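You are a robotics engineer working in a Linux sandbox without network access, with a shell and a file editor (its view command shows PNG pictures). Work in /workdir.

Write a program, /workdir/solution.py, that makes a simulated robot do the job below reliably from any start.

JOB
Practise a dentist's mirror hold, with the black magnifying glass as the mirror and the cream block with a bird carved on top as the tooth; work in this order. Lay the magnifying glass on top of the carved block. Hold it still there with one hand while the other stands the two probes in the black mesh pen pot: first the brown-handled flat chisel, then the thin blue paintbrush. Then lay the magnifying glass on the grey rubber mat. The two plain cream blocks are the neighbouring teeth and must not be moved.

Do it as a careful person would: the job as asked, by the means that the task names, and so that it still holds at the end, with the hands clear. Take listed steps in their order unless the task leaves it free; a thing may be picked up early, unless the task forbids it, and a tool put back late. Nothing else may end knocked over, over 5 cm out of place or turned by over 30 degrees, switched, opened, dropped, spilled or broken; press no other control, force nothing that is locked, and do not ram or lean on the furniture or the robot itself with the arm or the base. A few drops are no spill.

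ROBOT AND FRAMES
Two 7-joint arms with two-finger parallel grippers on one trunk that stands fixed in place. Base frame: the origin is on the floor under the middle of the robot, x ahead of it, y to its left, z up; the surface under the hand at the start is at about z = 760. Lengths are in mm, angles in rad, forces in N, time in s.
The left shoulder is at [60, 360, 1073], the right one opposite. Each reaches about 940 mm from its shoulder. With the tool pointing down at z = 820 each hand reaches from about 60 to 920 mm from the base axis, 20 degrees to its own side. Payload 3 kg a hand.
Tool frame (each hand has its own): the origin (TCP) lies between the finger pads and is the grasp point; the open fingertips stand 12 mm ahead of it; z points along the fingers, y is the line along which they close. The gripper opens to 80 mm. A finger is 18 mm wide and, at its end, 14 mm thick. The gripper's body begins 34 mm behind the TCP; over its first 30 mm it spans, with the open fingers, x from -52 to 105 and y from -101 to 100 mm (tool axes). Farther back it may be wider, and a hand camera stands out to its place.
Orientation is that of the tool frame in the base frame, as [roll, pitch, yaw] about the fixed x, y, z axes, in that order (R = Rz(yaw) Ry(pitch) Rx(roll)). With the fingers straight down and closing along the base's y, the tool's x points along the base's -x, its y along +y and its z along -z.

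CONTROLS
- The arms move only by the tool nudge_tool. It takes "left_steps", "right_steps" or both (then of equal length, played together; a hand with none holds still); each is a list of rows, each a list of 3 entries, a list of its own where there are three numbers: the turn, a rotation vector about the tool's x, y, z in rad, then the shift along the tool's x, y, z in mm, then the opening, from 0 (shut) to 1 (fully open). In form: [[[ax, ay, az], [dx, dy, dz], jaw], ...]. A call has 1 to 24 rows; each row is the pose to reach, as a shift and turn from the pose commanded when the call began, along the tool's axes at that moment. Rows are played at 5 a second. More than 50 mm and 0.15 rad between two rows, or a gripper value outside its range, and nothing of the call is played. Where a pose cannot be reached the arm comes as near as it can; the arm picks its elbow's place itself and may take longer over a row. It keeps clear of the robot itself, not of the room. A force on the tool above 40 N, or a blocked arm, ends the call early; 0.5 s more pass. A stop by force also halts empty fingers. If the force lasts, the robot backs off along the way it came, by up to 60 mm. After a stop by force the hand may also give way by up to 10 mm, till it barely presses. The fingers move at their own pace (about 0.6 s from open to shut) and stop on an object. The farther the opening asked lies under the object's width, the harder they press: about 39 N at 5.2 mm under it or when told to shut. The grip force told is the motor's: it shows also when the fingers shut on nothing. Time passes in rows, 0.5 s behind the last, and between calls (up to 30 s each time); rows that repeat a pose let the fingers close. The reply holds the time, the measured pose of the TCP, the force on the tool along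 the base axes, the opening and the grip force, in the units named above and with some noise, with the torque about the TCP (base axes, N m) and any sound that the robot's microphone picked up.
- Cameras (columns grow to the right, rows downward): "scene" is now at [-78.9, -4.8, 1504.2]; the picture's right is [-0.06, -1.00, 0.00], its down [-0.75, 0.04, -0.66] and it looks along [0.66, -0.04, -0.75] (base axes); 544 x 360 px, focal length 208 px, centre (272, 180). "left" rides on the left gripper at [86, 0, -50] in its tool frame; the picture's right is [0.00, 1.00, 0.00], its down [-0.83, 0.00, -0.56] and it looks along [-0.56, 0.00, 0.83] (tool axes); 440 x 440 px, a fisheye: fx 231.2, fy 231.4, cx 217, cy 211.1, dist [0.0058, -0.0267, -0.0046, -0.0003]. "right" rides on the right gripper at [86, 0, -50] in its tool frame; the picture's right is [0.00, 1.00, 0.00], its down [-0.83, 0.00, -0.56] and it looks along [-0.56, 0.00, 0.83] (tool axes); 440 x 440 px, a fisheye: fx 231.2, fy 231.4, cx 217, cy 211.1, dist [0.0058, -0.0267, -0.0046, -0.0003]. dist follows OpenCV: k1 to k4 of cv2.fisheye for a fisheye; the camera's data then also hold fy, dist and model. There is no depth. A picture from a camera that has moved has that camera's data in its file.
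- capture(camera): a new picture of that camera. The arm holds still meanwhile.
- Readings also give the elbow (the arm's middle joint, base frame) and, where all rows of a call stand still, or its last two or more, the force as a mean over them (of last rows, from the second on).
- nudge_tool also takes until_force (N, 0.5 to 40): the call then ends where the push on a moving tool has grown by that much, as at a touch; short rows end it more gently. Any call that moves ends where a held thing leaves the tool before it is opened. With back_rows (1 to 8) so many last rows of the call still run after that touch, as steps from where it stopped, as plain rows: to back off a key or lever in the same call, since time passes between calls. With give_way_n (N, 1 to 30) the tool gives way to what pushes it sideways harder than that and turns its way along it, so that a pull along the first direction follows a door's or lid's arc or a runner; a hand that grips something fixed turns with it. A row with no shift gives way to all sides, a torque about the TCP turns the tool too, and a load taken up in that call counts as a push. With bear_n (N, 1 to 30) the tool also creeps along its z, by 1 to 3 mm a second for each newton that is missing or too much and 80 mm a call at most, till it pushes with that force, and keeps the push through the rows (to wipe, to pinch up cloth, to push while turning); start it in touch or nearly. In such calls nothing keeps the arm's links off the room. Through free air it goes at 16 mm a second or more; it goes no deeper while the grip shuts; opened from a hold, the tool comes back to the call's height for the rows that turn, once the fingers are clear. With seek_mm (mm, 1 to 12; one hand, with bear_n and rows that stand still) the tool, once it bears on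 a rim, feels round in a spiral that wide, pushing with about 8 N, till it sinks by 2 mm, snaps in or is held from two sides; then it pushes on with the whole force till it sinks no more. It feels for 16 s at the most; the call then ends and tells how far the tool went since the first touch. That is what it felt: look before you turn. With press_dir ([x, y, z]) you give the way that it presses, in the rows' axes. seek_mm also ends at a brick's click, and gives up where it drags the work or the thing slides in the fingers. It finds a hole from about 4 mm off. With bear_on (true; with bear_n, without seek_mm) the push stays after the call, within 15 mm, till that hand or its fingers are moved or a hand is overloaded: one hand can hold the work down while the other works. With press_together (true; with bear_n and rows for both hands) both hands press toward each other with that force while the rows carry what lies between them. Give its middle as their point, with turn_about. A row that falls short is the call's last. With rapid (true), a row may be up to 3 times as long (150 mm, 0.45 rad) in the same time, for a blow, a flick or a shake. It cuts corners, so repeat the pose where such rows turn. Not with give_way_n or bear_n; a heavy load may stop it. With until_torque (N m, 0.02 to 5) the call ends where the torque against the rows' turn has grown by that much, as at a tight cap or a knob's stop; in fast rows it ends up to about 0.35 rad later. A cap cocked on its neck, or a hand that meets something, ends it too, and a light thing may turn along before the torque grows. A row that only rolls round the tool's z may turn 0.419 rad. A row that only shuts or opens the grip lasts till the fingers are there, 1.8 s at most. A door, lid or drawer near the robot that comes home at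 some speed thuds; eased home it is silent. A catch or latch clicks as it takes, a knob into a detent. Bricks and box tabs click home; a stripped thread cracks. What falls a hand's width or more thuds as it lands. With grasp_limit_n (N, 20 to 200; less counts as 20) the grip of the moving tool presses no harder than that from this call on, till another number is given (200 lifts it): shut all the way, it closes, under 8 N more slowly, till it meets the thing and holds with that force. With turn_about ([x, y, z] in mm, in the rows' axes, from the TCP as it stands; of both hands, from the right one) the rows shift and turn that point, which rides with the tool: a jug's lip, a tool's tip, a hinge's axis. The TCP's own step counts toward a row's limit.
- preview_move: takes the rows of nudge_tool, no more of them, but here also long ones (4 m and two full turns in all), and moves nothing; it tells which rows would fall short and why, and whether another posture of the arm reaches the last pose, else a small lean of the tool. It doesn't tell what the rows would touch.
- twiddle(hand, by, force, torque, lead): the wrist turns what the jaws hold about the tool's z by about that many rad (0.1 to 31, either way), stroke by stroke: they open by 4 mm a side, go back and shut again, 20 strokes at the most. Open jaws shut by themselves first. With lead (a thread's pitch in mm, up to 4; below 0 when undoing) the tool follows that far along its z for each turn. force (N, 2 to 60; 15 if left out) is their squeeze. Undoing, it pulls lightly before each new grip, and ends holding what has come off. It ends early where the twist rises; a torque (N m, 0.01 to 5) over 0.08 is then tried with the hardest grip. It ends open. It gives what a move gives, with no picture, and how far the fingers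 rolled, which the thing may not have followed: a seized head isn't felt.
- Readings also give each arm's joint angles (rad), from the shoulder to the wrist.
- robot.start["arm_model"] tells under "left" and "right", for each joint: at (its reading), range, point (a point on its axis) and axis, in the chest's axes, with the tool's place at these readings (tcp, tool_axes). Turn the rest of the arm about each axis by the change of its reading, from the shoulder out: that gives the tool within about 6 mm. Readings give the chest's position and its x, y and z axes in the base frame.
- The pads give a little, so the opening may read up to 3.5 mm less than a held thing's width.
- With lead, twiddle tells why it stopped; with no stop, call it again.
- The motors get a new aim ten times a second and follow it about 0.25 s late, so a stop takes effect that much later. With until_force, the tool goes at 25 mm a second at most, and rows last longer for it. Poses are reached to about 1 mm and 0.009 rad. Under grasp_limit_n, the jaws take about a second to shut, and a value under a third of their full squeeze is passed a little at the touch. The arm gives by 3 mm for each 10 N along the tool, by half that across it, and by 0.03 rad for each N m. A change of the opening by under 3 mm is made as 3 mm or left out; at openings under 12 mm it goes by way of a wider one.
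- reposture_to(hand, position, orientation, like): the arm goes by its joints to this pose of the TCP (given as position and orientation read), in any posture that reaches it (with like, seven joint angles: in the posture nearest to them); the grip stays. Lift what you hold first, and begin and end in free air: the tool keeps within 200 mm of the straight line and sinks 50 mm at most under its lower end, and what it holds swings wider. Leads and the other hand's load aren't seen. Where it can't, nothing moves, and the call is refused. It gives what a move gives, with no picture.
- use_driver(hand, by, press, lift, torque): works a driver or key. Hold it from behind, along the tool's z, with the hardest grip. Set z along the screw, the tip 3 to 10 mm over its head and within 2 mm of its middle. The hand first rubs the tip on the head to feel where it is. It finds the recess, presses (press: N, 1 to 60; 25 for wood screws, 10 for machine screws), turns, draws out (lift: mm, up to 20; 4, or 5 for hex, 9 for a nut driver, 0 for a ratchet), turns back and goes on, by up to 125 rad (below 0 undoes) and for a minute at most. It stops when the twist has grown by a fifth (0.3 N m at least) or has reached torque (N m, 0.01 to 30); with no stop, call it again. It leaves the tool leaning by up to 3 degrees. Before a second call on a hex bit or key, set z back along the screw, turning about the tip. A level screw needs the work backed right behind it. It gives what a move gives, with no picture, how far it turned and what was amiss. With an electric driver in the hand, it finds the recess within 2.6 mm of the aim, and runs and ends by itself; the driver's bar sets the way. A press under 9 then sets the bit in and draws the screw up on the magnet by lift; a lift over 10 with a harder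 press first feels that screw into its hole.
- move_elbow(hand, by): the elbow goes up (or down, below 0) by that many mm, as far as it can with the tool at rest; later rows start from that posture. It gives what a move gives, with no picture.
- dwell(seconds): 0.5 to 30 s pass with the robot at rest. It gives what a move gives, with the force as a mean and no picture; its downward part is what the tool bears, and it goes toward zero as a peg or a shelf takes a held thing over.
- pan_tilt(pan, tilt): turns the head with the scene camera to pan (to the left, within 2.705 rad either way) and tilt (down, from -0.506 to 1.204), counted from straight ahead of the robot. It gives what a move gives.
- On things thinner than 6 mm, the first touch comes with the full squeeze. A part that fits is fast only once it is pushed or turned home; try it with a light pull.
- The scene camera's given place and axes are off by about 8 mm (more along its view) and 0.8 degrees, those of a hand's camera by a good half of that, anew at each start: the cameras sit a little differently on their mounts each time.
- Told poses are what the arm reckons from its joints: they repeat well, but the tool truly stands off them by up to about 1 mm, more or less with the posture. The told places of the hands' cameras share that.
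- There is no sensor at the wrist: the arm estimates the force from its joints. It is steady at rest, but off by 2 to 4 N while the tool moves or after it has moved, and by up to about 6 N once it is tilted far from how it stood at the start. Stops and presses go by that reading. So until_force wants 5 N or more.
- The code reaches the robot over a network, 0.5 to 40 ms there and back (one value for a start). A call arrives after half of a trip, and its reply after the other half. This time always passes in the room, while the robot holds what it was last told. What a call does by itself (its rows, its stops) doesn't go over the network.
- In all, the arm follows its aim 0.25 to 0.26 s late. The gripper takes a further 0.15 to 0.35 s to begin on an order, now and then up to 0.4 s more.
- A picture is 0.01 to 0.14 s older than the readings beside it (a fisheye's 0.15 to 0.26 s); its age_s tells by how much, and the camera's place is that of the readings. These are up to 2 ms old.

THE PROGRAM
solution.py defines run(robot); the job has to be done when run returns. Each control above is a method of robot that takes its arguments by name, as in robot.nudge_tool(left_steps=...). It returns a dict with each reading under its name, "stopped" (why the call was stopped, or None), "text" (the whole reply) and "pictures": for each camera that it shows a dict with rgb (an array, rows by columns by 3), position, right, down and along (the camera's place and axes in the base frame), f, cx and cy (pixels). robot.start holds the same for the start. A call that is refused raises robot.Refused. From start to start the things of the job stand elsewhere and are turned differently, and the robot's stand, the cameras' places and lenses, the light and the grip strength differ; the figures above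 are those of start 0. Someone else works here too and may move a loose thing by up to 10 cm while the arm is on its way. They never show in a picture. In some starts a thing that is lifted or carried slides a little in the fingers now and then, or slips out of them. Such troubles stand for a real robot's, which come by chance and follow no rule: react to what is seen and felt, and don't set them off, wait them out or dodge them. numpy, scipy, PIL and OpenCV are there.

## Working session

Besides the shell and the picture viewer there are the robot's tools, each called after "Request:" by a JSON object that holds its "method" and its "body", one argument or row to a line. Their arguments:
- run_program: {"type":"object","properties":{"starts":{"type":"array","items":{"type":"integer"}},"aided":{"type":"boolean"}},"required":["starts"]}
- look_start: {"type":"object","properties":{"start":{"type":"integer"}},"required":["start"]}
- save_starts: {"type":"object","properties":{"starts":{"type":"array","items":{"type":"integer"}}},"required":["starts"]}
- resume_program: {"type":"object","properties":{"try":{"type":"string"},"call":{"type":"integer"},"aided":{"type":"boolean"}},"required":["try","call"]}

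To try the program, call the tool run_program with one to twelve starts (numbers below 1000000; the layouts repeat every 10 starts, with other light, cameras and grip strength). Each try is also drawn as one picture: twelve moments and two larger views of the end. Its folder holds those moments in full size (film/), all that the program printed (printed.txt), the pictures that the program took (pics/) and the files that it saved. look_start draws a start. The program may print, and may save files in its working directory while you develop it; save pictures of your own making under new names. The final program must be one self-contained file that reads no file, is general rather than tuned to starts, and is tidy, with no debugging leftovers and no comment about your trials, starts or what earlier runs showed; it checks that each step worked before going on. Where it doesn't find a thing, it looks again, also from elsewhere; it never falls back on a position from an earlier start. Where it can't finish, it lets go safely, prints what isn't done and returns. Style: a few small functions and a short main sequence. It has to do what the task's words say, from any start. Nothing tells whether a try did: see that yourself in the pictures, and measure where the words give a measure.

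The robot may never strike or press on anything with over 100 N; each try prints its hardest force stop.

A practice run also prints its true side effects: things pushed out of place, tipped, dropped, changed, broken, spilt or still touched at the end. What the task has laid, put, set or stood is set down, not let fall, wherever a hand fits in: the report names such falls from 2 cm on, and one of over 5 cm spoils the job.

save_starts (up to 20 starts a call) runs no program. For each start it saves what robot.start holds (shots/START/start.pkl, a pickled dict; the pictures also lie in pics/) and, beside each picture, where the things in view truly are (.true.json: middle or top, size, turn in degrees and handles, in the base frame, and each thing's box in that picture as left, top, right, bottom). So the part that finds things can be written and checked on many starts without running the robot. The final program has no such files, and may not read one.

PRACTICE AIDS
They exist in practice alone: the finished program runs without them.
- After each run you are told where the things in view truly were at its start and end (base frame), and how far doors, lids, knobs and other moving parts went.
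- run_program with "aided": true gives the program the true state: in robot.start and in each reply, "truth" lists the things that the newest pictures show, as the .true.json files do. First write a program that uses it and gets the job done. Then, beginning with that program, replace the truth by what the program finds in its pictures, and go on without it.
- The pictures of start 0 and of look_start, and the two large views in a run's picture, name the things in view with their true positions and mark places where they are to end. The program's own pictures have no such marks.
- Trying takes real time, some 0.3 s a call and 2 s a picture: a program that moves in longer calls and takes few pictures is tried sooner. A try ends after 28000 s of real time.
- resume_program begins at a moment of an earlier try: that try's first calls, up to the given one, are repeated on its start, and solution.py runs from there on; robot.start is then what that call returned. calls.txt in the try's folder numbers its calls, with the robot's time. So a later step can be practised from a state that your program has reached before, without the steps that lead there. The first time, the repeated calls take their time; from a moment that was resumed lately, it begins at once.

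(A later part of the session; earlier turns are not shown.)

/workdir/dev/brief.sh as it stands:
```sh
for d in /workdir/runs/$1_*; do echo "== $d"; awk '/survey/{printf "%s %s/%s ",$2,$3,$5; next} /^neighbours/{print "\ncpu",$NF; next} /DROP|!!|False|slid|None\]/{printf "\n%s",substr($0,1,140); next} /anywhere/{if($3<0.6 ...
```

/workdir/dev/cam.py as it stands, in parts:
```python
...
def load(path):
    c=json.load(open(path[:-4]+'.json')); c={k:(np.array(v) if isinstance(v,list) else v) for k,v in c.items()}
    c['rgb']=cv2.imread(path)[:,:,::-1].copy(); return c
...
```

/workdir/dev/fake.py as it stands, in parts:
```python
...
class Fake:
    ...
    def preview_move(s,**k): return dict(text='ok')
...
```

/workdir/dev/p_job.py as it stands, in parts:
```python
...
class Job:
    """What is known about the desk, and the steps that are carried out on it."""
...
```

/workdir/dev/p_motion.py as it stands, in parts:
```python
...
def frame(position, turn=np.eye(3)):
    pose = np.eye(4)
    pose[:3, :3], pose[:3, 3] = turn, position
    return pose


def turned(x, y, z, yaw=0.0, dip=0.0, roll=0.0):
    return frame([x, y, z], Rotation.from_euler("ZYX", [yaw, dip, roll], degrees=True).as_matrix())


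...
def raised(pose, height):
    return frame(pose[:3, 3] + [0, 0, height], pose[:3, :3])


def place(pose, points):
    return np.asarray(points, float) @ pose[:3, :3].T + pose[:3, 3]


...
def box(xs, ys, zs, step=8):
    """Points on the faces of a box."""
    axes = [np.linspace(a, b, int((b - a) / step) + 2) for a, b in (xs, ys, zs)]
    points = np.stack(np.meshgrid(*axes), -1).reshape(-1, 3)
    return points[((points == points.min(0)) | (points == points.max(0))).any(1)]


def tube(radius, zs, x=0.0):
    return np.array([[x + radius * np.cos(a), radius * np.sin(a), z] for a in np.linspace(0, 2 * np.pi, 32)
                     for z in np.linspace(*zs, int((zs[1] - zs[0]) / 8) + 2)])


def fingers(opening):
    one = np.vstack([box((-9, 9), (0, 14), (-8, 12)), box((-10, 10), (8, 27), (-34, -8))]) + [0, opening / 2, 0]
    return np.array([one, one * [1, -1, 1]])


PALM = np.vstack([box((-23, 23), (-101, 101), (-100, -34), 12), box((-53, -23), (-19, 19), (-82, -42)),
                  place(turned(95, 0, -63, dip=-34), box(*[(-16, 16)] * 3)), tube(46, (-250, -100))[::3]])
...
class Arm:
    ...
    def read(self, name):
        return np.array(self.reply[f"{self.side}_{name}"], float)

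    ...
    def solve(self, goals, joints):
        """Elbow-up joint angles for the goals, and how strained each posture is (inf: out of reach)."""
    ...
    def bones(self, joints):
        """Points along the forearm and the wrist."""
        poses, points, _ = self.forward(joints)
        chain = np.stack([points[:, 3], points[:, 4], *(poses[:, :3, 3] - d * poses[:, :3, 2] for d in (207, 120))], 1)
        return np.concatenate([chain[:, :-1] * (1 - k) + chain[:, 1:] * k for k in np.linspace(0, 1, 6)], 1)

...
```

```bash
cd /workdir; tail -12 runs/023_start106/dbg.txt | cut -c1-160; sh dev/brief.sh 023; ls runs/022_start102/pics | head -5; for s in 102 103 109 100 104; do ls runs/022_start$s/pics/*.png | wc -l; done; cat dev/lib.py; cat dev/fake.py
```

```text
seek left chisel [] None t 161.1 w 79.7 #29 [366. 312. 837.] err [ 3. -2. 10.] yaw 0
   plan cost 0.0 gap 38.5 by 50 heading -80
   tracked brush 0.79 [362. 132. 764.] err [ 0.  1. -0.] yaw 0
   tracked brush 0.79 [362. 131. 764.] err [ 0. -0. -0.] yaw 0
   check take brush 0.74 #32 off 2
take left brush [] True t 178.2 w 7.0 #32 [362. 131. 764.] err [ 0. -0. -0.] yaw 0
   !! stop left 180.2 None reach [371.  85. 813.]
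   slid brush #33 [ 1.3  0.4 -2.6] 4.5 err [ 1. -1. -4.] yaw -1
   !! stop left 195.6 None reach [371.  85. 813.]
   !! stop left 196.3 None reach [371.  85. 813.]
   !! stop left 201.9 None reach [372.  81. 793.]
neighbours [[639.0, -135.0], [639.0, -135.0], [640.0, -135.0], [640.0, -135.0], [681.0, 50.0], [680.0, 48.0], [640.0, -134.0], [639.0, -135.0], [678.0, 47.0], [
== /workdir/runs/023_start102
tooth 0.79/0.75 pot 0.76/0.23 mat 0.93/-1.00 glass 0.78/0.33 chisel 0.64/0.26 brush 0.80/0.35 
   plan cost 0.0 gap 7.9 by 147 heading -140
cpu 49
== /workdir/runs/023_start103
tooth 0.74/0.74 pot 0.77/0.35 mat 0.92/0.24 glass 0.79/0.37 chisel 0.48/0.35 brush 0.86/0.42 
   slid glass #16 [4.5 0.3 1.1] 10.2 err [0. 3. 3.] yaw 0
   slid chisel #26 [-1.3 -1.7  4.7] 7.1 err [ 0. -0.  4.] yaw 1
   slid chisel #27 [ 2.8  0.8 -6.7] 9.9 err [ 1. -1. -3.] yaw -4
   DROPPED the brush slipped from the fingers 192.0 [431.  78. 836.]
   slid brush #41 [-2.2  0.1 -7. ] 11.1 err [-5. -5. -1.] yaw 161
cpu 55
== /workdir/runs/023_start106
tooth 0.76/0.74 pot 0.59/0.20 mat 0.92/0.63 glass 0.76/0.44 chisel 0.67/0.58 brush 0.84/0.35 
   slid chisel #25 [ 1.7 -1.7  1.9] 4.0 err [ 2. -2. -0.] yaw 7
   !! stop left 180.2 None reach [371.  85. 813.]
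   slid brush #33 [ 1.3  0.4 -2.6] 4.5 err [ 1. -1. -4.] yaw -1
   !! stop left 195.6 None reach [371.  85. 813.]
   !! stop left 196.3 None reach [371.  85. 813.]
   !! stop left 201.9 None reach [372.  81. 793.]
cpu 52
== /workdir/runs/023_start109
tooth 0.73/0.67 pot 0.63/0.26 mat 0.91/0.61 glass 0.80/0.33 chisel 0.58/0.57 brush 0.76/0.36 
take right glass [] False t 70.5 w 80.0 #11 [ 262. -216.  769.] err [-95.  35.   0.] yaw -156
   check take chisel 0.27 #27 off 1
   plan cost 1.5 gap 10.6 by 161 heading -160
cpu 51
000_left.json
000_left.png
000_right.json
000_right.png
000_scene.json
53
154
118
68
60
import sys,pickle,re,time,glob,os
for f in ('p_motion','p_view','p_find','p_job'): exec(open(f'/workdir/dev/{f}.py').read())
sys.path.insert(0,'/workdir/dev'); from mont import mont
KEY={'magnifying glass':'glass','carved bird block':'tooth','flat chisel':'chisel','pen pot':'pot','art brush':'brush','rubber carving mat':'mat','plain basswood block':'block'}
_L={}
def log(run):
    if run not in _L: _L[run]=pickle.load(open(f'/workdir/runs/{run}/log.pkl','rb'))
    return _L[run]
def covers(e):
    return [place(e['pose'],p) for p in [*fingers(e['width'])] + [box((-22, 22), (y, y + 26), (-70, -35)) for y in range(-104, 104, 26)]]
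def heldcover(e):
    if not e['holds']: return []
    t=truths(e,e['holds']); P=t[0][0] if t else e['pose']@e['held']; S=SHAPES[e['holds']]
    return [place(P,p) for p in np.array_split(S[np.argsort(S[:,0])],3)]
_M={}
def mounts(run):
    f=f'/workdir/runs/{run}/mounts.pkl'
    if run not in _M:
        if not os.path.exists(f):
            pickle.dump({cam:calib([View(e['pic'],covers(e)) for e in log(run) if e['cam']==cam and e['tag'].startswith('survey')]) for cam in ('left','right')},open(f,'wb'))
        _M[run]=pickle.load(open(f,'rb'))
    return _M[run]
def calib(V): return mount_error(V),desk_colour(V)
def view(run,e,hide=False): return View(e['pic'],covers(e)+(heldcover(e) if hide else []),*mounts(run)[e['cam']])
def truepose(t,name,near=None):
    H=t['foot_top_z'][1]-t['foot_top_z'][0]; L,_,d=t['size']; dip=0
    if name=='glass': dip=min(t['tilt'],180-t['tilt'])
    elif name in('chisel','brush') and H>d+2.5:
        a=np.arange(0,80,.5); dip=t['tilt'] if name=='chisel' and abs(L*np.sin(t['tilt']*DEG)+.6*d*np.cos(t['tilt']*DEG)-H)<9 else a[np.argmin(np.abs(L*np.sin(a*DEG)+d*np.cos(a*DEG)*(1-.7*np.sin(a*DEG))-H))]
        if name=='brush' and abs(t['tilt']-dip)<9 and dip>60: dip=t['tilt']
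    C=[turned(*t['centre'],t['yaw'],s*dip) for s in (1,-1)]
    if near is None or dip>45: return C[name=='brush']
    return min(C,key=lambda c:np.abs(c[:3,0]-near[:3,0]).sum())
def truths(e,name): return [(truepose(t,name,e['pose']@e['held'] if e['holds']==name else None),t) for t in e['truth'] if KEY.get(t['name'])==name]
RUNS=['011_start10','011_start11']+[f'012_start{i}' for i in range(12,20)]+['013_start20','013_start21','015_start22','014_start23','014_start24','014_start25','015_start26','015_start27','017_start28','017_start29','017_start30']
def draw(run,e,items=(),text=''):
    v=view(run,e); im=np.ascontiguousarray((255*(e['pic']['rgb'][:,:,::-1]/255.)**.75).astype('uint8'))
    for name,P,col in items:
        for x,y in v.pixels(probes(OUTLINES[name][::2],P[None],v.camera[:3,3])[1])[0]:
            if 0<=x<439 and 0<=y<439: im[round(y),round(x)]=col; im[int(y),int(x)+1]=col
    im=np.ascontiguousarray(im[::-1,::-1]); cv2.putText(im,run[-7:]+' '+e['tag']+' '+text,(3,14),0,.42,(0,255,255),1); return im
exec(open('/workdir/dev/ev2.py').read().split("if __name__")[0])
import warnings; warnings.simplefilter('ignore')
class Fake:
    def __init__(s,start): s.start=start
    def preview_move(s,**k): return dict(text='ok')
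def setarm(arm,pose):
    seeds=np.array([[-arm.sign*np.arctan2(*(pose[:2,3]-arm.points[0,:2])[::-1]),.3,0,2.5,0,.9,r] for r in(-2.8,-.8,1.2)])
    j,c=arm.solve(np.repeat(pose[None],3,0),seeds); arm.reply.update({arm.side+'_position':pose[:3,3],arm.side+'_orientation':Rotation.from_matrix(pose[:3,:3]).as_euler('xyz'),arm.side+'_joint angles':j[c.argmin()]})
def make(r):
    k=int(r.split('start')[1])%10; j=Job(Fake(pickle.load(open(f'/workdir/shots/{k}/start.pkl','rb')))); L=log(r); E=[e for e in L if e['tag'].startswith('survey')]
    j.things={n:alltruth(E,n)[0] for n in SHAPES}
    for n in('pot','tooth','mat'): j.things[n]=turned(*j.things[n][:3,3],yaw_of(j.things[n]))
    j.neighbours=[turned(*T[:3,3],yaw_of(T)) for T in alltruth(E,'block')]; j.bystanders=bystanders([view(r,e) for e in E])
    for a in(j.left,j.right): setarm(a,lookout(a,-1))
    return j
def free(j,n,P,gap):
    O=j.obstacles(n,'mat'); O=O[O[:,2]<790]; S=place(P,SHAPES[n])
    inside=any((np.abs(place(np.linalg.inv(B),S)[:,:2]).max(1)<45).any() for B in j.neighbours+[j.things['tooth']])
    return not inside and cKDTree(O).query(S)[0].min()>gap
```

```bash
cd /workdir; grep -n -E "^[0-9]+ (17[5-9]|18[0-2])\.[0-9]" runs/023_start106/calls.txt | head -8 | cut -d: -f2; cat > dev/p_tmp.py <<'EOF'

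def run(robot):
    print(robot.start['text'][:330]); s=robot.start
    print({k:s[k] for k in s if any(w in k for w in('joint','elbow','position','orientation'))})
    rd=dict(s)
    rd.setdefault('arm_model',None)
    R=Rotation.from_euler('xyz',s['left_orientation']).as_matrix()
    for d in ([0,0,20],[0,0,60],[0,30,0],[0,30,30],[-30,0,20],[30,0,20],[0,0,-10]):
        t=robot.preview_move(left_steps=[[[0,0,0],(R.T@d).tolist(),0]])['text']; print(d,t[:420])
EOF
cat dev/p_motion.py dev/p_tmp.py > solution.py
```

```text
129 175.3 s dwell
130 175.3 s capture
131 176.8 s nudge_tool
132 178.2 s nudge_tool
133 180.2 s nudge_tool
134 181.2 s dwell
135 181.2 s capture
136 181.8 s preview_move
```

Request:
{"method": "resume_program", "body": {
  "try": "023_start106",
  "call": 133
}}

```text
start 106: the program ran to its end; ended at 180 s after 7 calls; force stops 0; side effects: dust brush is still touched; magnifier is still touched; picture: runs/024_start106/film.png
truly, at the start (base frame, mm): magnifying glass middle [274.0, -140.0, 769.0], turned 123.0 degrees; carved bird block middle [465.0, -59.0, 791.0], turned -145.0 degrees; flat chisel middle [509.0, 71.0, 771.0], turned -25.0 degrees; pen pot middle [359.0, 316.0, 809.0], turned 73.0 degrees; art brush middle [362.0, 131.0, 765.0], turned -80.0 degrees; rubber carving mat middle [530.0, -285.0, 761.0], turned -87.0 degrees; plain basswood block middle [680.0, 50.0, 791.0], turned -90.0 degrees; plain basswood block middle [639.0, -133.0, 791.0], turned 49.0 degrees; sanding block middle [515.0, 385.0, 775.0], turned -10.0 degrees; amplifier power switch middle [629.0, -439.0, 823.0], turned to -22.0 degrees (shut -22.0, open 22.0); control key middle [715.0, 362.0, 776.0], slid to -0.0 (shut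 0.0, open 3.0); function key middle [727.0, 342.0, 776.0], slid to -0.0 (shut 0.0, open 3.0); alt key middle [740.0, 322.0, 776.0], slid to -0.0 (shut 0.0, open 3.0); shift key middle [736.0, 364.0, 778.0], slid to -0.0 (shut 0.0, open 3.0); eraser middle [680.0, -330.0, 766.0], turned -70.0 degrees; letter z key middle [752.0, 338.0, 778.0], slid to -0.0 (shut 0.0, open 3.0)
truly, at the end (base frame, mm): magnifying glass middle [467.0, -88.0, 829.0], turned 91.0 degrees; carved bird block middle [465.0, -59.0, 791.0], turned -145.0 degrees; flat chisel middle [363.0, 314.0, 827.0], turned 145.0 degrees; pen pot middle [359.0, 316.0, 809.0], turned 74.0 degrees; art brush middle [362.0, 130.0, 804.0], turned -79.0 degrees; rubber carving mat middle [530.0, -285.0, 761.0], turned -87.0 degrees; plain basswood block middle [680.0, 50.0, 791.0], turned -90.0 degrees; plain basswood block middle [639.0, -133.0, 791.0], turned 49.0 degrees; eraser middle [680.0, -330.0, 766.0], turned -70.0 degrees; pencil middle [736.0, -220.0, 764.0], turned -87.0 degrees; pencil middle [765.0, -220.0, 764.0], turned -92.0 degrees; amplifier power switch middle [629.0, -439.0, 823.0], turned to -22.0 degrees (shut -22.0, open 22.0); sanding block middle [515.0, 385.0, 775.0], turned -10.0 degrees; pencil middle [794.0, -221.0, 764.0], turned -97.0 degrees; source knob middle [632.0, -489.0, 822.0], turned to 0.0 degrees (shut 0.0, open 70.0); amplifier middle [650.0, -500.0, 787.0], turned -90.0 degrees
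truly, parts that move: amplifier power switch turns from -22 (shut) to 22 (open) degrees: -22 at the start, -22 to -22 on the way, -22 at the end; control key slides from 0 (shut) to 3 (open) mm: -0 at the start, -0 to -0 on the way, -0 at the end; function key slides from 0 (shut) to 3 (open) mm: -0 at the start, -0 to -0 on the way, -0 at the end; alt key slides from 0 (shut) to 3 (open) mm: -0 at the start, -0 to -0 on the way, -0 at the end; shift key slides from 0 (shut) to 3 (open) mm: -0 at the start, -0 to -0 on the way, -0 at the end; letter z key slides from 0 (shut) to 3 (open) mm: -0 at the start, -0 to -0 on the way, -0 at the end; source knob turns from 0 (shut) to 70 (open) degrees: 0 at the start, 0 to 0 on the way, 0 at the end; space bar slides from 0 (shut) to 3 (open) mm: -0 at the start, -0 to -0 on the way, -0 at the end
time: 180.2
left_position: [371.0, 85.0, 813.1]
left_orientation: [-3.136, -0.437, 1.752]
left_ft_force: [0.7, 0.9, -1.5]
left_ft_torque: [0.26, -0.15, 0.07]
left_gripper_width: 7.0
left_grasp_force: 25.5
left_joint angles: [-0.6, 1.682, 1.515, 2.286, -1.548, 2.016, 0.333]
left_elbow: [365.0, 468.8, 1033.0]
left hand out of reac
{'left_position': [371.0, 85.0, 813.1], 'left_orientation': [-3.136, -0.437, 1.752], 'left_joint angles': [-0.6, 1.682, 1.515, 2.286, -1.548, 2.016, 0.333], 'left_elbow': [365.0, 468.8, 1033.0], 'right_position': [467.1, -158.3, 836.3], 'right_orientation': [3.142, 0.164, -1.566], 'right_joint angles': [0.696, 0.201, -0.206, 2.564, 0.564, 0.353, -1.607], 'right_elbow': [180.1, -281.9, 1367.1], "left joints allow a turn about the tool's z of": [0.0, -1.571], 'chest position': [-0.0, -0.0, 1072.9]}
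[0, 0, 20] every row is in reach
[0, 0, 60] left hand would fall short: row 1 (row 1: the arm would meet the other arm; short by 60.0 mm and 0.0 rad; another posture of the arm reaches the last pose)
[0, 30, 0] every row is in reach
[0, 30, 30] every row is in reach
[-30, 0, 20] left hand would fall short: row 1 (row 1: the arm would meet the other arm; short by 36.0 mm and 0.0 rad; another posture of the arm reaches the last pose)
[30, 0, 20] every row is in reach
[0, 0, -10] every row is in reach
```

```bash
cd /workdir; cat > dev/p_tmp.py <<'EOF'

def run(robot):
    import pickle
    s=robot.start; print(s['text'][s['text'].find('left hand out'):][:330])
    P=lambda side: frame(s[side+'_position'],Rotation.from_euler('xyz',s[side+'_orientation']).as_matrix())
    L,R=P('left'),P('right'); tree=cKDTree(place(R,PALM)); rng=np.random.default_rng(0); out=[]
    for k in range(500):
        away=turned(0,70,0)@L
        G=frame(L[:3,3]+rng.uniform([-60,-70,-20],[140,40,120]),(turned(0,0,0,rng.uniform(-50,50))@L@turned(0,0,0,0,rng.uniform(-20,25)))[:3,:3])
        rows=[[Rotation.from_matrix(x[:3,:3]).as_rotvec().tolist(),x[:3,3].tolist(),0] for x in np.linalg.inv(L)@np.array([away,G])]
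        t=robot.preview_move(left_steps=rows)['text']
        out.append((G,tree.query(place(G,PALM))[0].min(),t))
    pickle.dump((L,R,out),open('probe.pkl','wb'))
    print('own',[round(tree.query(place(raised(L,h),PALM))[0].min()) for h in(-40,0,20,40,60,80)])
    for lo in range(0,130,10):
        T=[t for _,d,t in out if lo<=d<lo+10]; print(lo,len(T),'meet',sum('meet the other' in t for t in T),'other',sum('short' in t and 'meet the other' not in t for t in T))
EOF
cat dev/p_motion.py dev/p_tmp.py > solution.py
```

```text
(no output)
```

Request:
{"method": "resume_program", "body": {
  "try": "023_start106",
  "call": 133
}}

```text
start 106: the program ran to its end; ended at 187 s after 500 calls; force stops 0; side effects: dust brush is still touched; magnifier is still touched; picture: runs/025_start106/film.png
truly, at the start (base frame, mm): magnifying glass middle [274.0, -140.0, 769.0], turned 123.0 degrees; carved bird block middle [465.0, -59.0, 791.0], turned -145.0 degrees; flat chisel middle [509.0, 71.0, 771.0], turned -25.0 degrees; pen pot middle [359.0, 316.0, 809.0], turned 73.0 degrees; art brush middle [362.0, 131.0, 765.0], turned -80.0 degrees; rubber carving mat middle [530.0, -285.0, 761.0], turned -87.0 degrees; plain basswood block middle [680.0, 50.0, 791.0], turned -90.0 degrees; plain basswood block middle [639.0, -133.0, 791.0], turned 49.0 degrees; sanding block middle [515.0, 385.0, 775.0], turned -10.0 degrees; amplifier power switch middle [629.0, -439.0, 823.0], turned to -22.0 degrees (shut -22.0, open 22.0); control key middle [715.0, 362.0, 776.0], slid to -0.0 (shut 0.0, open 3.0); function key middle [727.0, 342.0, 776.0], slid to -0.0 (shut 0.0, open 3.0); alt key middle [740.0, 322.0, 776.0], slid to -0.0 (shut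 0.0, open 3.0); shift key middle [736.0, 364.0, 778.0], slid to -0.0 (shut 0.0, open 3.0); eraser middle [680.0, -330.0, 766.0], turned -70.0 degrees; letter z key middle [752.0, 338.0, 778.0], slid to -0.0 (shut 0.0, open 3.0)
truly, at the end (base frame, mm): magnifying glass middle [467.0, -88.0, 829.0], turned 91.0 degrees; carved bird block middle [465.0, -59.0, 791.0], turned -145.0 degrees; flat chisel middle [363.0, 314.0, 827.0], turned 145.0 degrees; pen pot middle [359.0, 316.0, 809.0], turned 74.0 degrees; art brush middle [362.0, 130.0, 804.0], turned -79.0 degrees; rubber carving mat middle [530.0, -285.0, 761.0], turned -87.0 degrees; plain basswood block middle [680.0, 50.0, 791.0], turned -90.0 degrees; plain basswood block middle [639.0, -133.0, 791.0], turned 49.0 degrees; wood chip middle [590.0, 70.0, 761.0], turned -90.0 degrees; wood chip middle [598.0, 52.0, 761.0], turned -90.0 degrees; wood chip middle [601.0, 61.0, 761.0], turned -90.0 degrees; wood chip middle [605.0, 72.0, 761.0], turned -90.0 degrees; pencil middle [736.0, -220.0, 764.0], turned -87.0 degrees; pencil middle [765.0, -220.0, 764.0], turned -92.0 degrees; sanding block middle [515.0, 385.0, 775.0], turned -10.0 degrees; source knob middle [632.0, -489.0, 822.0], turned to 0.0 degrees (shut 0.0, open 70.0)
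truly, parts that move: amplifier power switch turns from -22 (shut) to 22 (open) degrees: -22 at the start, -22 to -22 on the way, -22 at the end; control key slides from 0 (shut) to 3 (open) mm: -0 at the start, -0 to -0 on the way, -0 at the end; function key slides from 0 (shut) to 3 (open) mm: -0 at the start, -0 to -0 on the way, -0 at the end; alt key slides from 0 (shut) to 3 (open) mm: -0 at the start, -0 to -0 on the way, -0 at the end; shift key slides from 0 (shut) to 3 (open) mm: -0 at the start, -0 to -0 on the way, -0 at the end; letter z key slides from 0 (shut) to 3 (open) mm: -0 at the start, -0 to -0 on the way, -0 at the end; source knob turns from 0 (shut) to 70 (open) degrees: 0 at the start, 0 to 0 on the way, 0 at the end
left hand out of reach, approached as far as the arm can: row 3 (row 3: the arm would meet the other arm; short by 7.0 mm and 0.0 rad)
right_position: [467.1, -158.3, 836.3]
right_orientation: [3.142, 0.164, -1.566]
right_ft_force: [1.9, 0.7, 1.1]
right_ft_torque: [-0.16, 0.22, 0.04]
right_gripper_width: 24.3
right_grasp_force: 
own [90, 97, 101, 104, 106, 109]
0 20 meet 18 other 0
10 18 meet 15 other 0
20 15 meet 10 other 0
30 27 meet 14 other 0
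40 32 meet 14 other 0
50 37 meet 22 other 0
60 37 meet 18 other 0
70 44 meet 23 other 0
80 54 meet 20 other 0
90 41 meet 12 other 0
100 29 meet 1 other 0
110 38 meet 1 other 0
120 30 meet 1 other 0
```

```bash
cd /workdir; cat > dev/pr.py <<'EOF'
exec(open('/workdir/dev/p_motion.py').read())
import pickle
L,R,out=pickle.load(open('/workdir/runs/025_start106/probe.pkl','rb'))
G=np.array([o[0] for o in out]); y=np.array(['meet the other' in o[2] for o in out]); print(y.mean())
from collections import Counter; import re
print(Counter(re.sub(r'[-\d.]+','#',o[2])[:150] for o in out).most_common(4))
def acc(d):
    o=np.argsort(d); c=np.cumsum(y[o])+( (~y).sum()-np.cumsum(~y[o])); return c.max()/len(y),d[o][c.argmax()]
parts={'palm':box((-23,23),(-101,101),(-100,-34),12),'cam':place(turned(95,0,-63,dip=-34),box(*[(-16,16)]*3)),'back':box((-53,-23),(-19,19),(-82,-42)),'tube':tube(46,(-250,-100))[::3],'fing':np.vstack(fingers(20))}
for a in parts:
    print(a,[(b,*np.round(acc(np.array([cKDTree(place(R,parts[b])).query(place(g,parts[a]))[0].min() for g in G])),2).tolist()) for b in parts])
A=np.array(list(product((-100,-50,0,50,100,150),(-100,-50,0,50,100),(0,-50,-100,-150,-200,-250,-300))))
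PA=np.array([place(g,A) for g in G]); PB=place(R,A); res=[]
for i in range(len(A)):
    for j in range(len(A)): res.append((*acc(np.linalg.norm(PA[:,i]-PB[j],axis=1)),A[i].tolist(),A[j].tolist()))
for r in sorted(res,reverse=True)[:6]: print(r)
EOF
python dev/pr.py
```

```text
0.338
[('every row is in reach', 331), ('left hand would fall short: row # (row #: the arm would meet the other arm; short by # mm and # rad; no clear posture reaches the last pose from here;', 159), ('left hand would fall short: row # (row #: the arm would meet the other arm; short by # mm and # rad; another posture of the arm reaches the last pose)', 10)]
palm [('palm', 0.68, 62.49), ('cam', 0.68, 200.2), ('back', 0.69, 89.28), ('tube', 0.7, 92.02), ('fing', 0.68, 76.07)]
cam [('palm', 0.72, 216.38), ('cam', 0.7, 320.21), ('back', 0.7, 171.16), ('tube', 0.71, 182.08), ('fing', 0.7, 233.49)]
back [('palm', 0.76, 98.94), ('cam', 0.74, 214.24), ('back', 0.71, 75.01), ('tube', 0.69, 89.01), ('fing', 0.74, 139.01)]
tube [('palm', 0.8, 102.82), ('cam', 0.78, 221.57), ('back', 0.74, 102.04), ('tube', 0.78, 91.19), ('fing', 0.76, 152.39)]
fing [('palm', 0.7, 149.88), ('cam', 0.68, 245.8), ('back', 0.68, 108.79), ('tube', 0.67, 116.35), ('fing', 0.68, 154.28)]
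(np.float64(0.962), np.float64(174.39703557594953), [0, 0, -250], [0, 100, -200])
(np.float64(0.952), np.float64(225.36029552393575), [-50, 0, -250], [100, 100, -200])
(np.float64(0.952), np.float64(172.90948955227853), [0, 0, -250], [0, 100, -250])
(np.float64(0.95), np.float64(219.81554673026938), [0, 0, -250], [50, 100, -250])
(np.float64(0.95), np.float64(217.27655380175634), [0, 0, -250], [50, 100, -200])
(np.float64(0.95), np.float64(184.99595111884898), [0, 0, -200], [0, 100, -150])
```

```bash
cd /workdir; cat > dev/pr2.py <<'EOF'
exec(open('/workdir/dev/fake.py').read())
L,R,out=pickle.load(open('/workdir/runs/025_start106/probe.pkl','rb'))
G=np.array([o[0] for o in out]); y=np.array(['meet the other' in o[2] for o in out])
j=Job(Fake(pickle.load(open('/workdir/shots/6/start.pkl','rb'))))
jl=np.array([-0.6, 1.682, 1.515, 2.286, -1.548, 2.016, 0.333]); jr=np.array([0.696, 0.201, -0.206, 2.564, 0.564, 0.353, -1.607])
t=cKDTree(j.right.bones(jr[None])[0])
def room(G,seed):
    q,c=j.left.solve(G,np.tile(seed,(len(G),1))); return t.query(j.left.bones(q))[0].min(1),c,q
for seed in (jl,[-.6,.3,0,2.5,0,.9,1.2]):
    d,c,q=room(G,seed)
    print([(lo,int(((d>=lo)&(d<lo+10)).sum()),int(y[(d>=lo)&(d<lo+10)].sum())) for lo in range(130,240,10)])
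    d,c,q=room(np.array([raised(L,h) for h in(-40,0,20,60)]),seed); print(d.round(),c.round(1),q[0].round(2))
EOF
python dev/pr2.py
```

```text
[(130, 21, 13), (140, 33, 20), (150, 33, 23), (160, 40, 27), (170, 42, 18), (180, 30, 5), (190, 47, 0), (200, 29, 0), (210, 25, 0), (220, 30, 0), (230, 25, 0)]
[194. 193. 190. 190.] [0. 0. 0. 0.] [ 0.54  0.43  0.23  2.37 -0.49  0.79 -0.2 ]
[(130, 24, 5), (140, 23, 5), (150, 27, 12), (160, 27, 9), (170, 31, 9), (180, 33, 1), (190, 30, 0), (200, 19, 0), (210, 14, 0), (220, 22, 0), (230, 24, 0)]
[194. 193. 190. 190.] [0. 0. 0. 0.] [ 0.74  0.41  0.04  2.38 -0.38  0.75 -0.27]
```

```bash
cd /workdir; cat dev/mont.py; ls runs/022_start102/pics | sed -n '7,12p'; cat runs/022_start102/pics/$(ls runs/022_start102/pics | grep json | tail -1) | head -c 500; cat > dev/pics.py <<'EOF'
import sys,glob,json,cv2,numpy as np
run,a,b=sys.argv[1],int(sys.argv[2]),int(sys.argv[3]); step=int(sys.argv[4]) if len(sys.argv)>4 else 1; size=int(sys.argv[5]) if len(sys.argv)>5 else 260
F=[f for f in sorted(glob.glob(f'/workdir/runs/{run}/pics/*.png')) if '/000_' not in f]; ims=[]
T=[l.split()[1] for l in open(f'/workdir/runs/{run}/calls.txt') if 'capture' in l]
for k in list(range(len(F)))[a:b:step]:
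    im=cv2.imread(F[k]); j=json.load(open(F[k][:-4]+'.json')); im=(255*(im/255.)**.7).astype('uint8')
    im=np.ascontiguousarray(cv2.resize(im[::-1,::-1],(size,size),interpolation=cv2.INTER_AREA))
    cv2.putText(im,'%d %s t%s %s'%(k,F[k].split('_')[-1][0],T[k][:-2],' '.join('%.0f'%x for x in j['position'])),(2,12),0,.42,(0,255,255),1); ims.append(im)
n=1300//size
while len(ims)%n: ims.append(ims[0]*0)
cv2.imwrite('/tmp/m.png',np.vstack([np.hstack(ims[i:i+n]) for i in range(0,len(ims),n)]))
EOF
python dev/pics.py 022_start102 30 50
```

```text
import sys, cv2, numpy as np
def mont(paths, out, cols=3, scale=1.5, flip=True):
    ims=[]
    for p in paths:
        im=cv2.imread(p) if isinstance(p,str) else p
        if flip and im.shape[0]==440 and im.shape[1]==440: im=im[::-1,::-1]
        im=cv2.resize(im,None,fx=scale,fy=scale,interpolation=cv2.INTER_CUBIC)
        if isinstance(p,str): cv2.putText(im,p.split('/')[-1],(5,20),0,.6,(0,255,255),1)
        ims.append(im)
    H=max(i.shape[0] for i in ims);W=max(i.shape[1] for i in ims)
    rows=(len(ims)+cols-1)//cols
    M=np.zeros((rows*H,cols*W,3),np.uint8)
    for k,i in enumerate(ims): M[k//cols*H:k//cols*H+i.shape[0],k%cols*W:k%cols*W+i.shape[1]]=i
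    cv2.imwrite(out,M)
if __name__=='__main__':
    mont(sys.argv[4:],sys.argv[1],int(sys.argv[2]),float(sys.argv[3]))
003_left.json
003_left.png
007_left.json
007_left.png
010_left.json
010_left.png
{"position": [416.9, 394.1, 974.9], "right": [0.3485, -0.9371, -0.0194], "down": [-0.3375, -0.1447, 0.9301], "along": [-0.8744, -0.3176, -0.3666], "f": 231.2, "cx": 217.0, "cy": 211.1, "fy": 231.4, "dist": [0.0058, -0.0267, -0.0046, -0.0003], "model": "fisheye", "age_s": 0.232}
```

View /tmp/m.png

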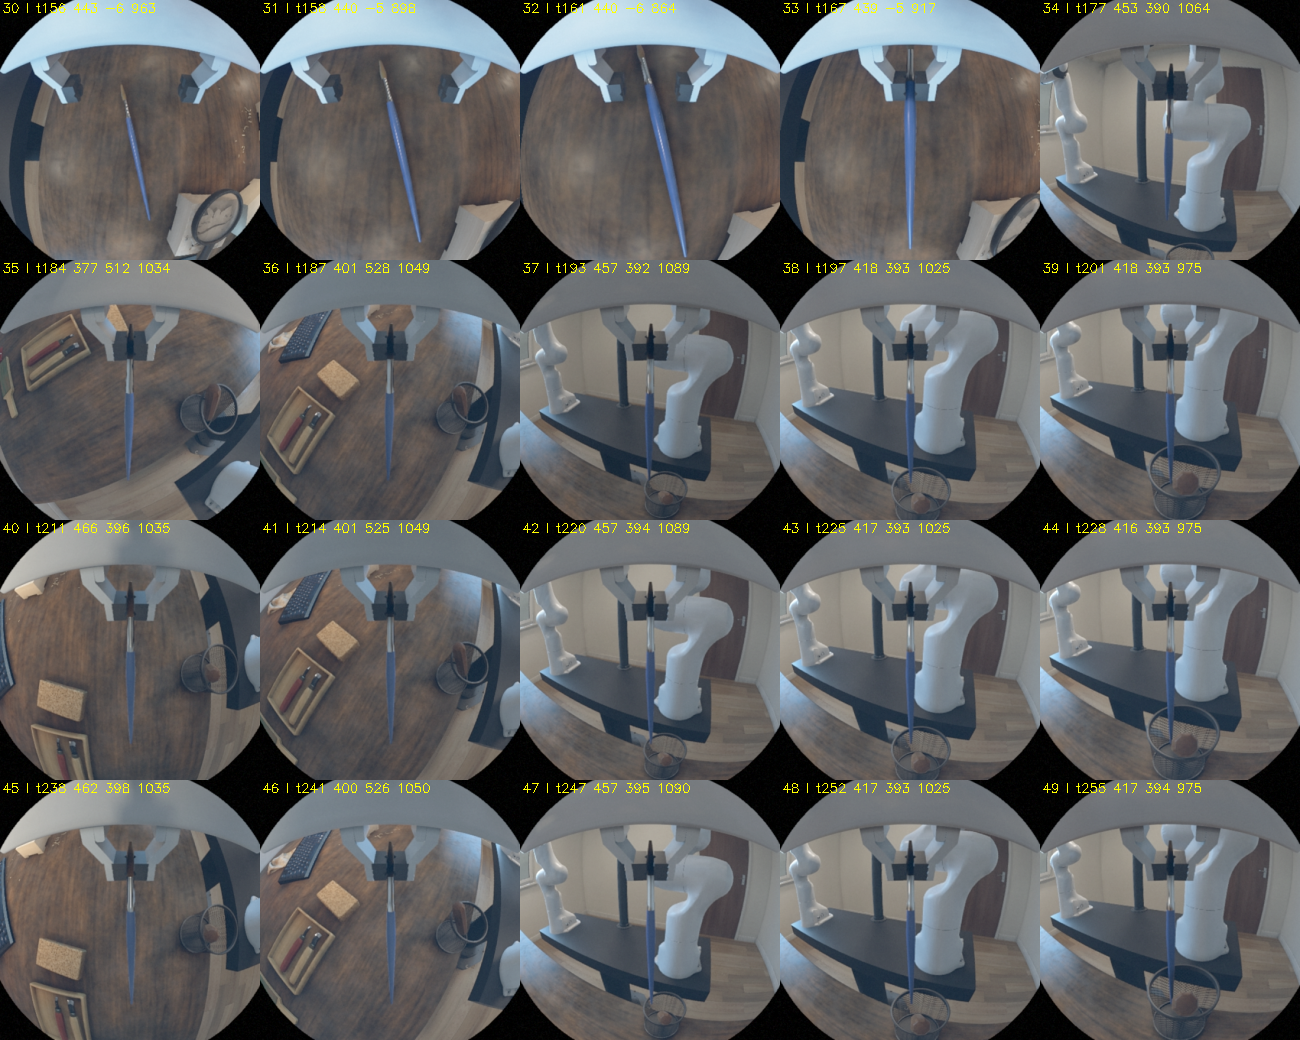

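```bash
cd /workdir; python dev/pics.py 022_start103 28 148 3 162; cp /tmp/m.png /tmp/m1.png; python dev/pics.py 022_start109 24 114 3 162
```

```text
(no output)
```

View /tmp/m1.png

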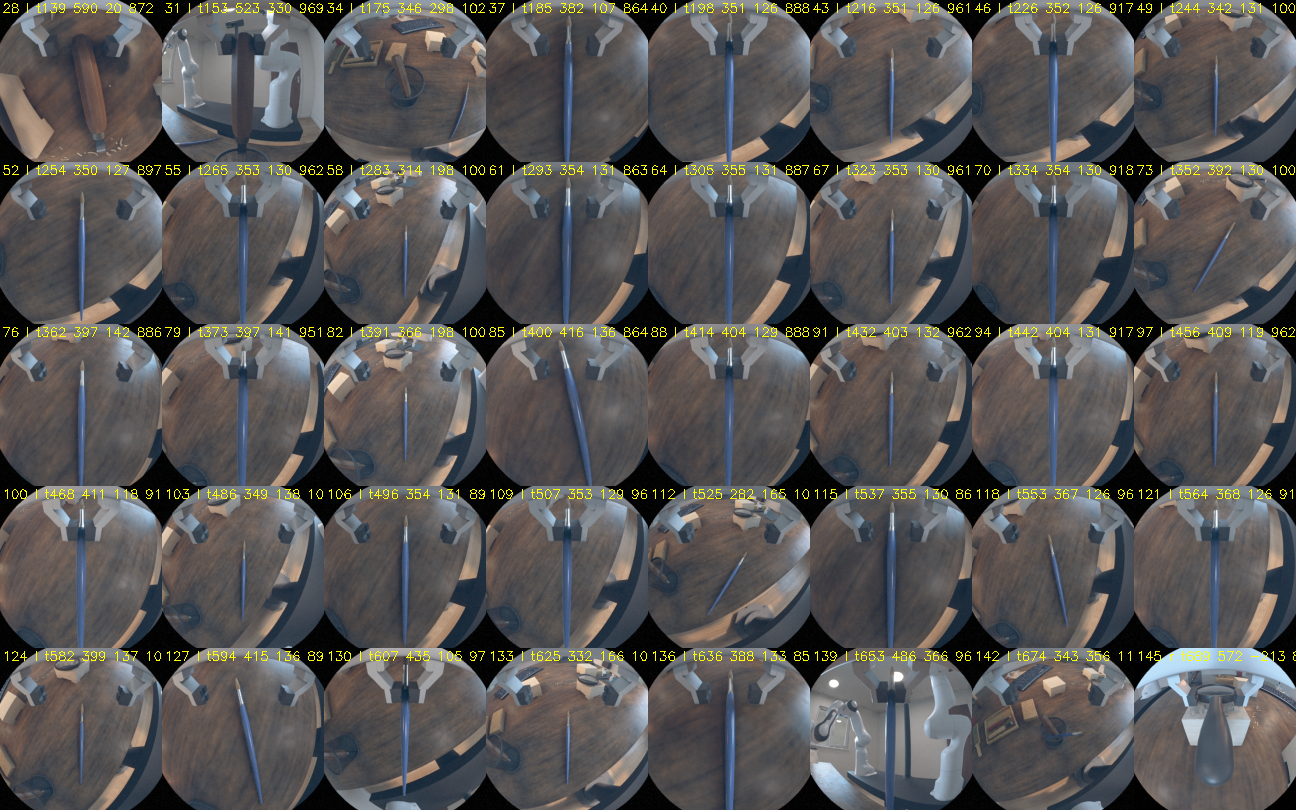

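View /tmp/m.png

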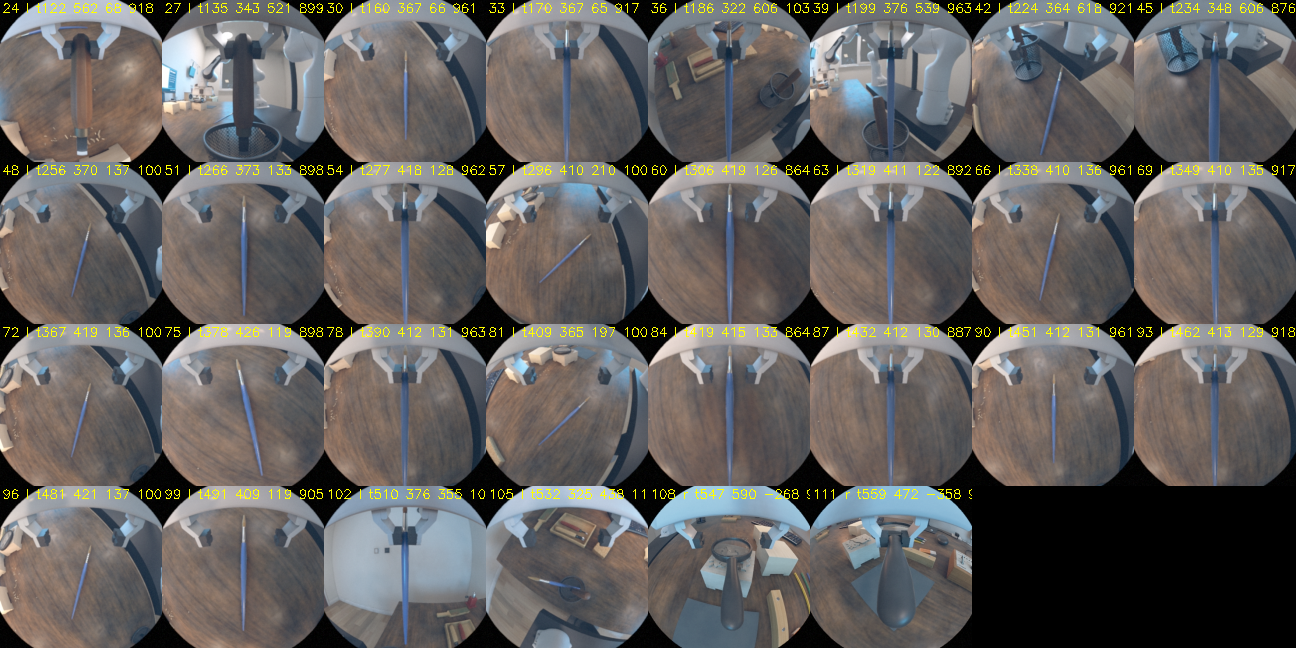

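```bash
cd /workdir; python dev/pics.py 022_start109 28 44 1 325
```

```text
(no output)
```

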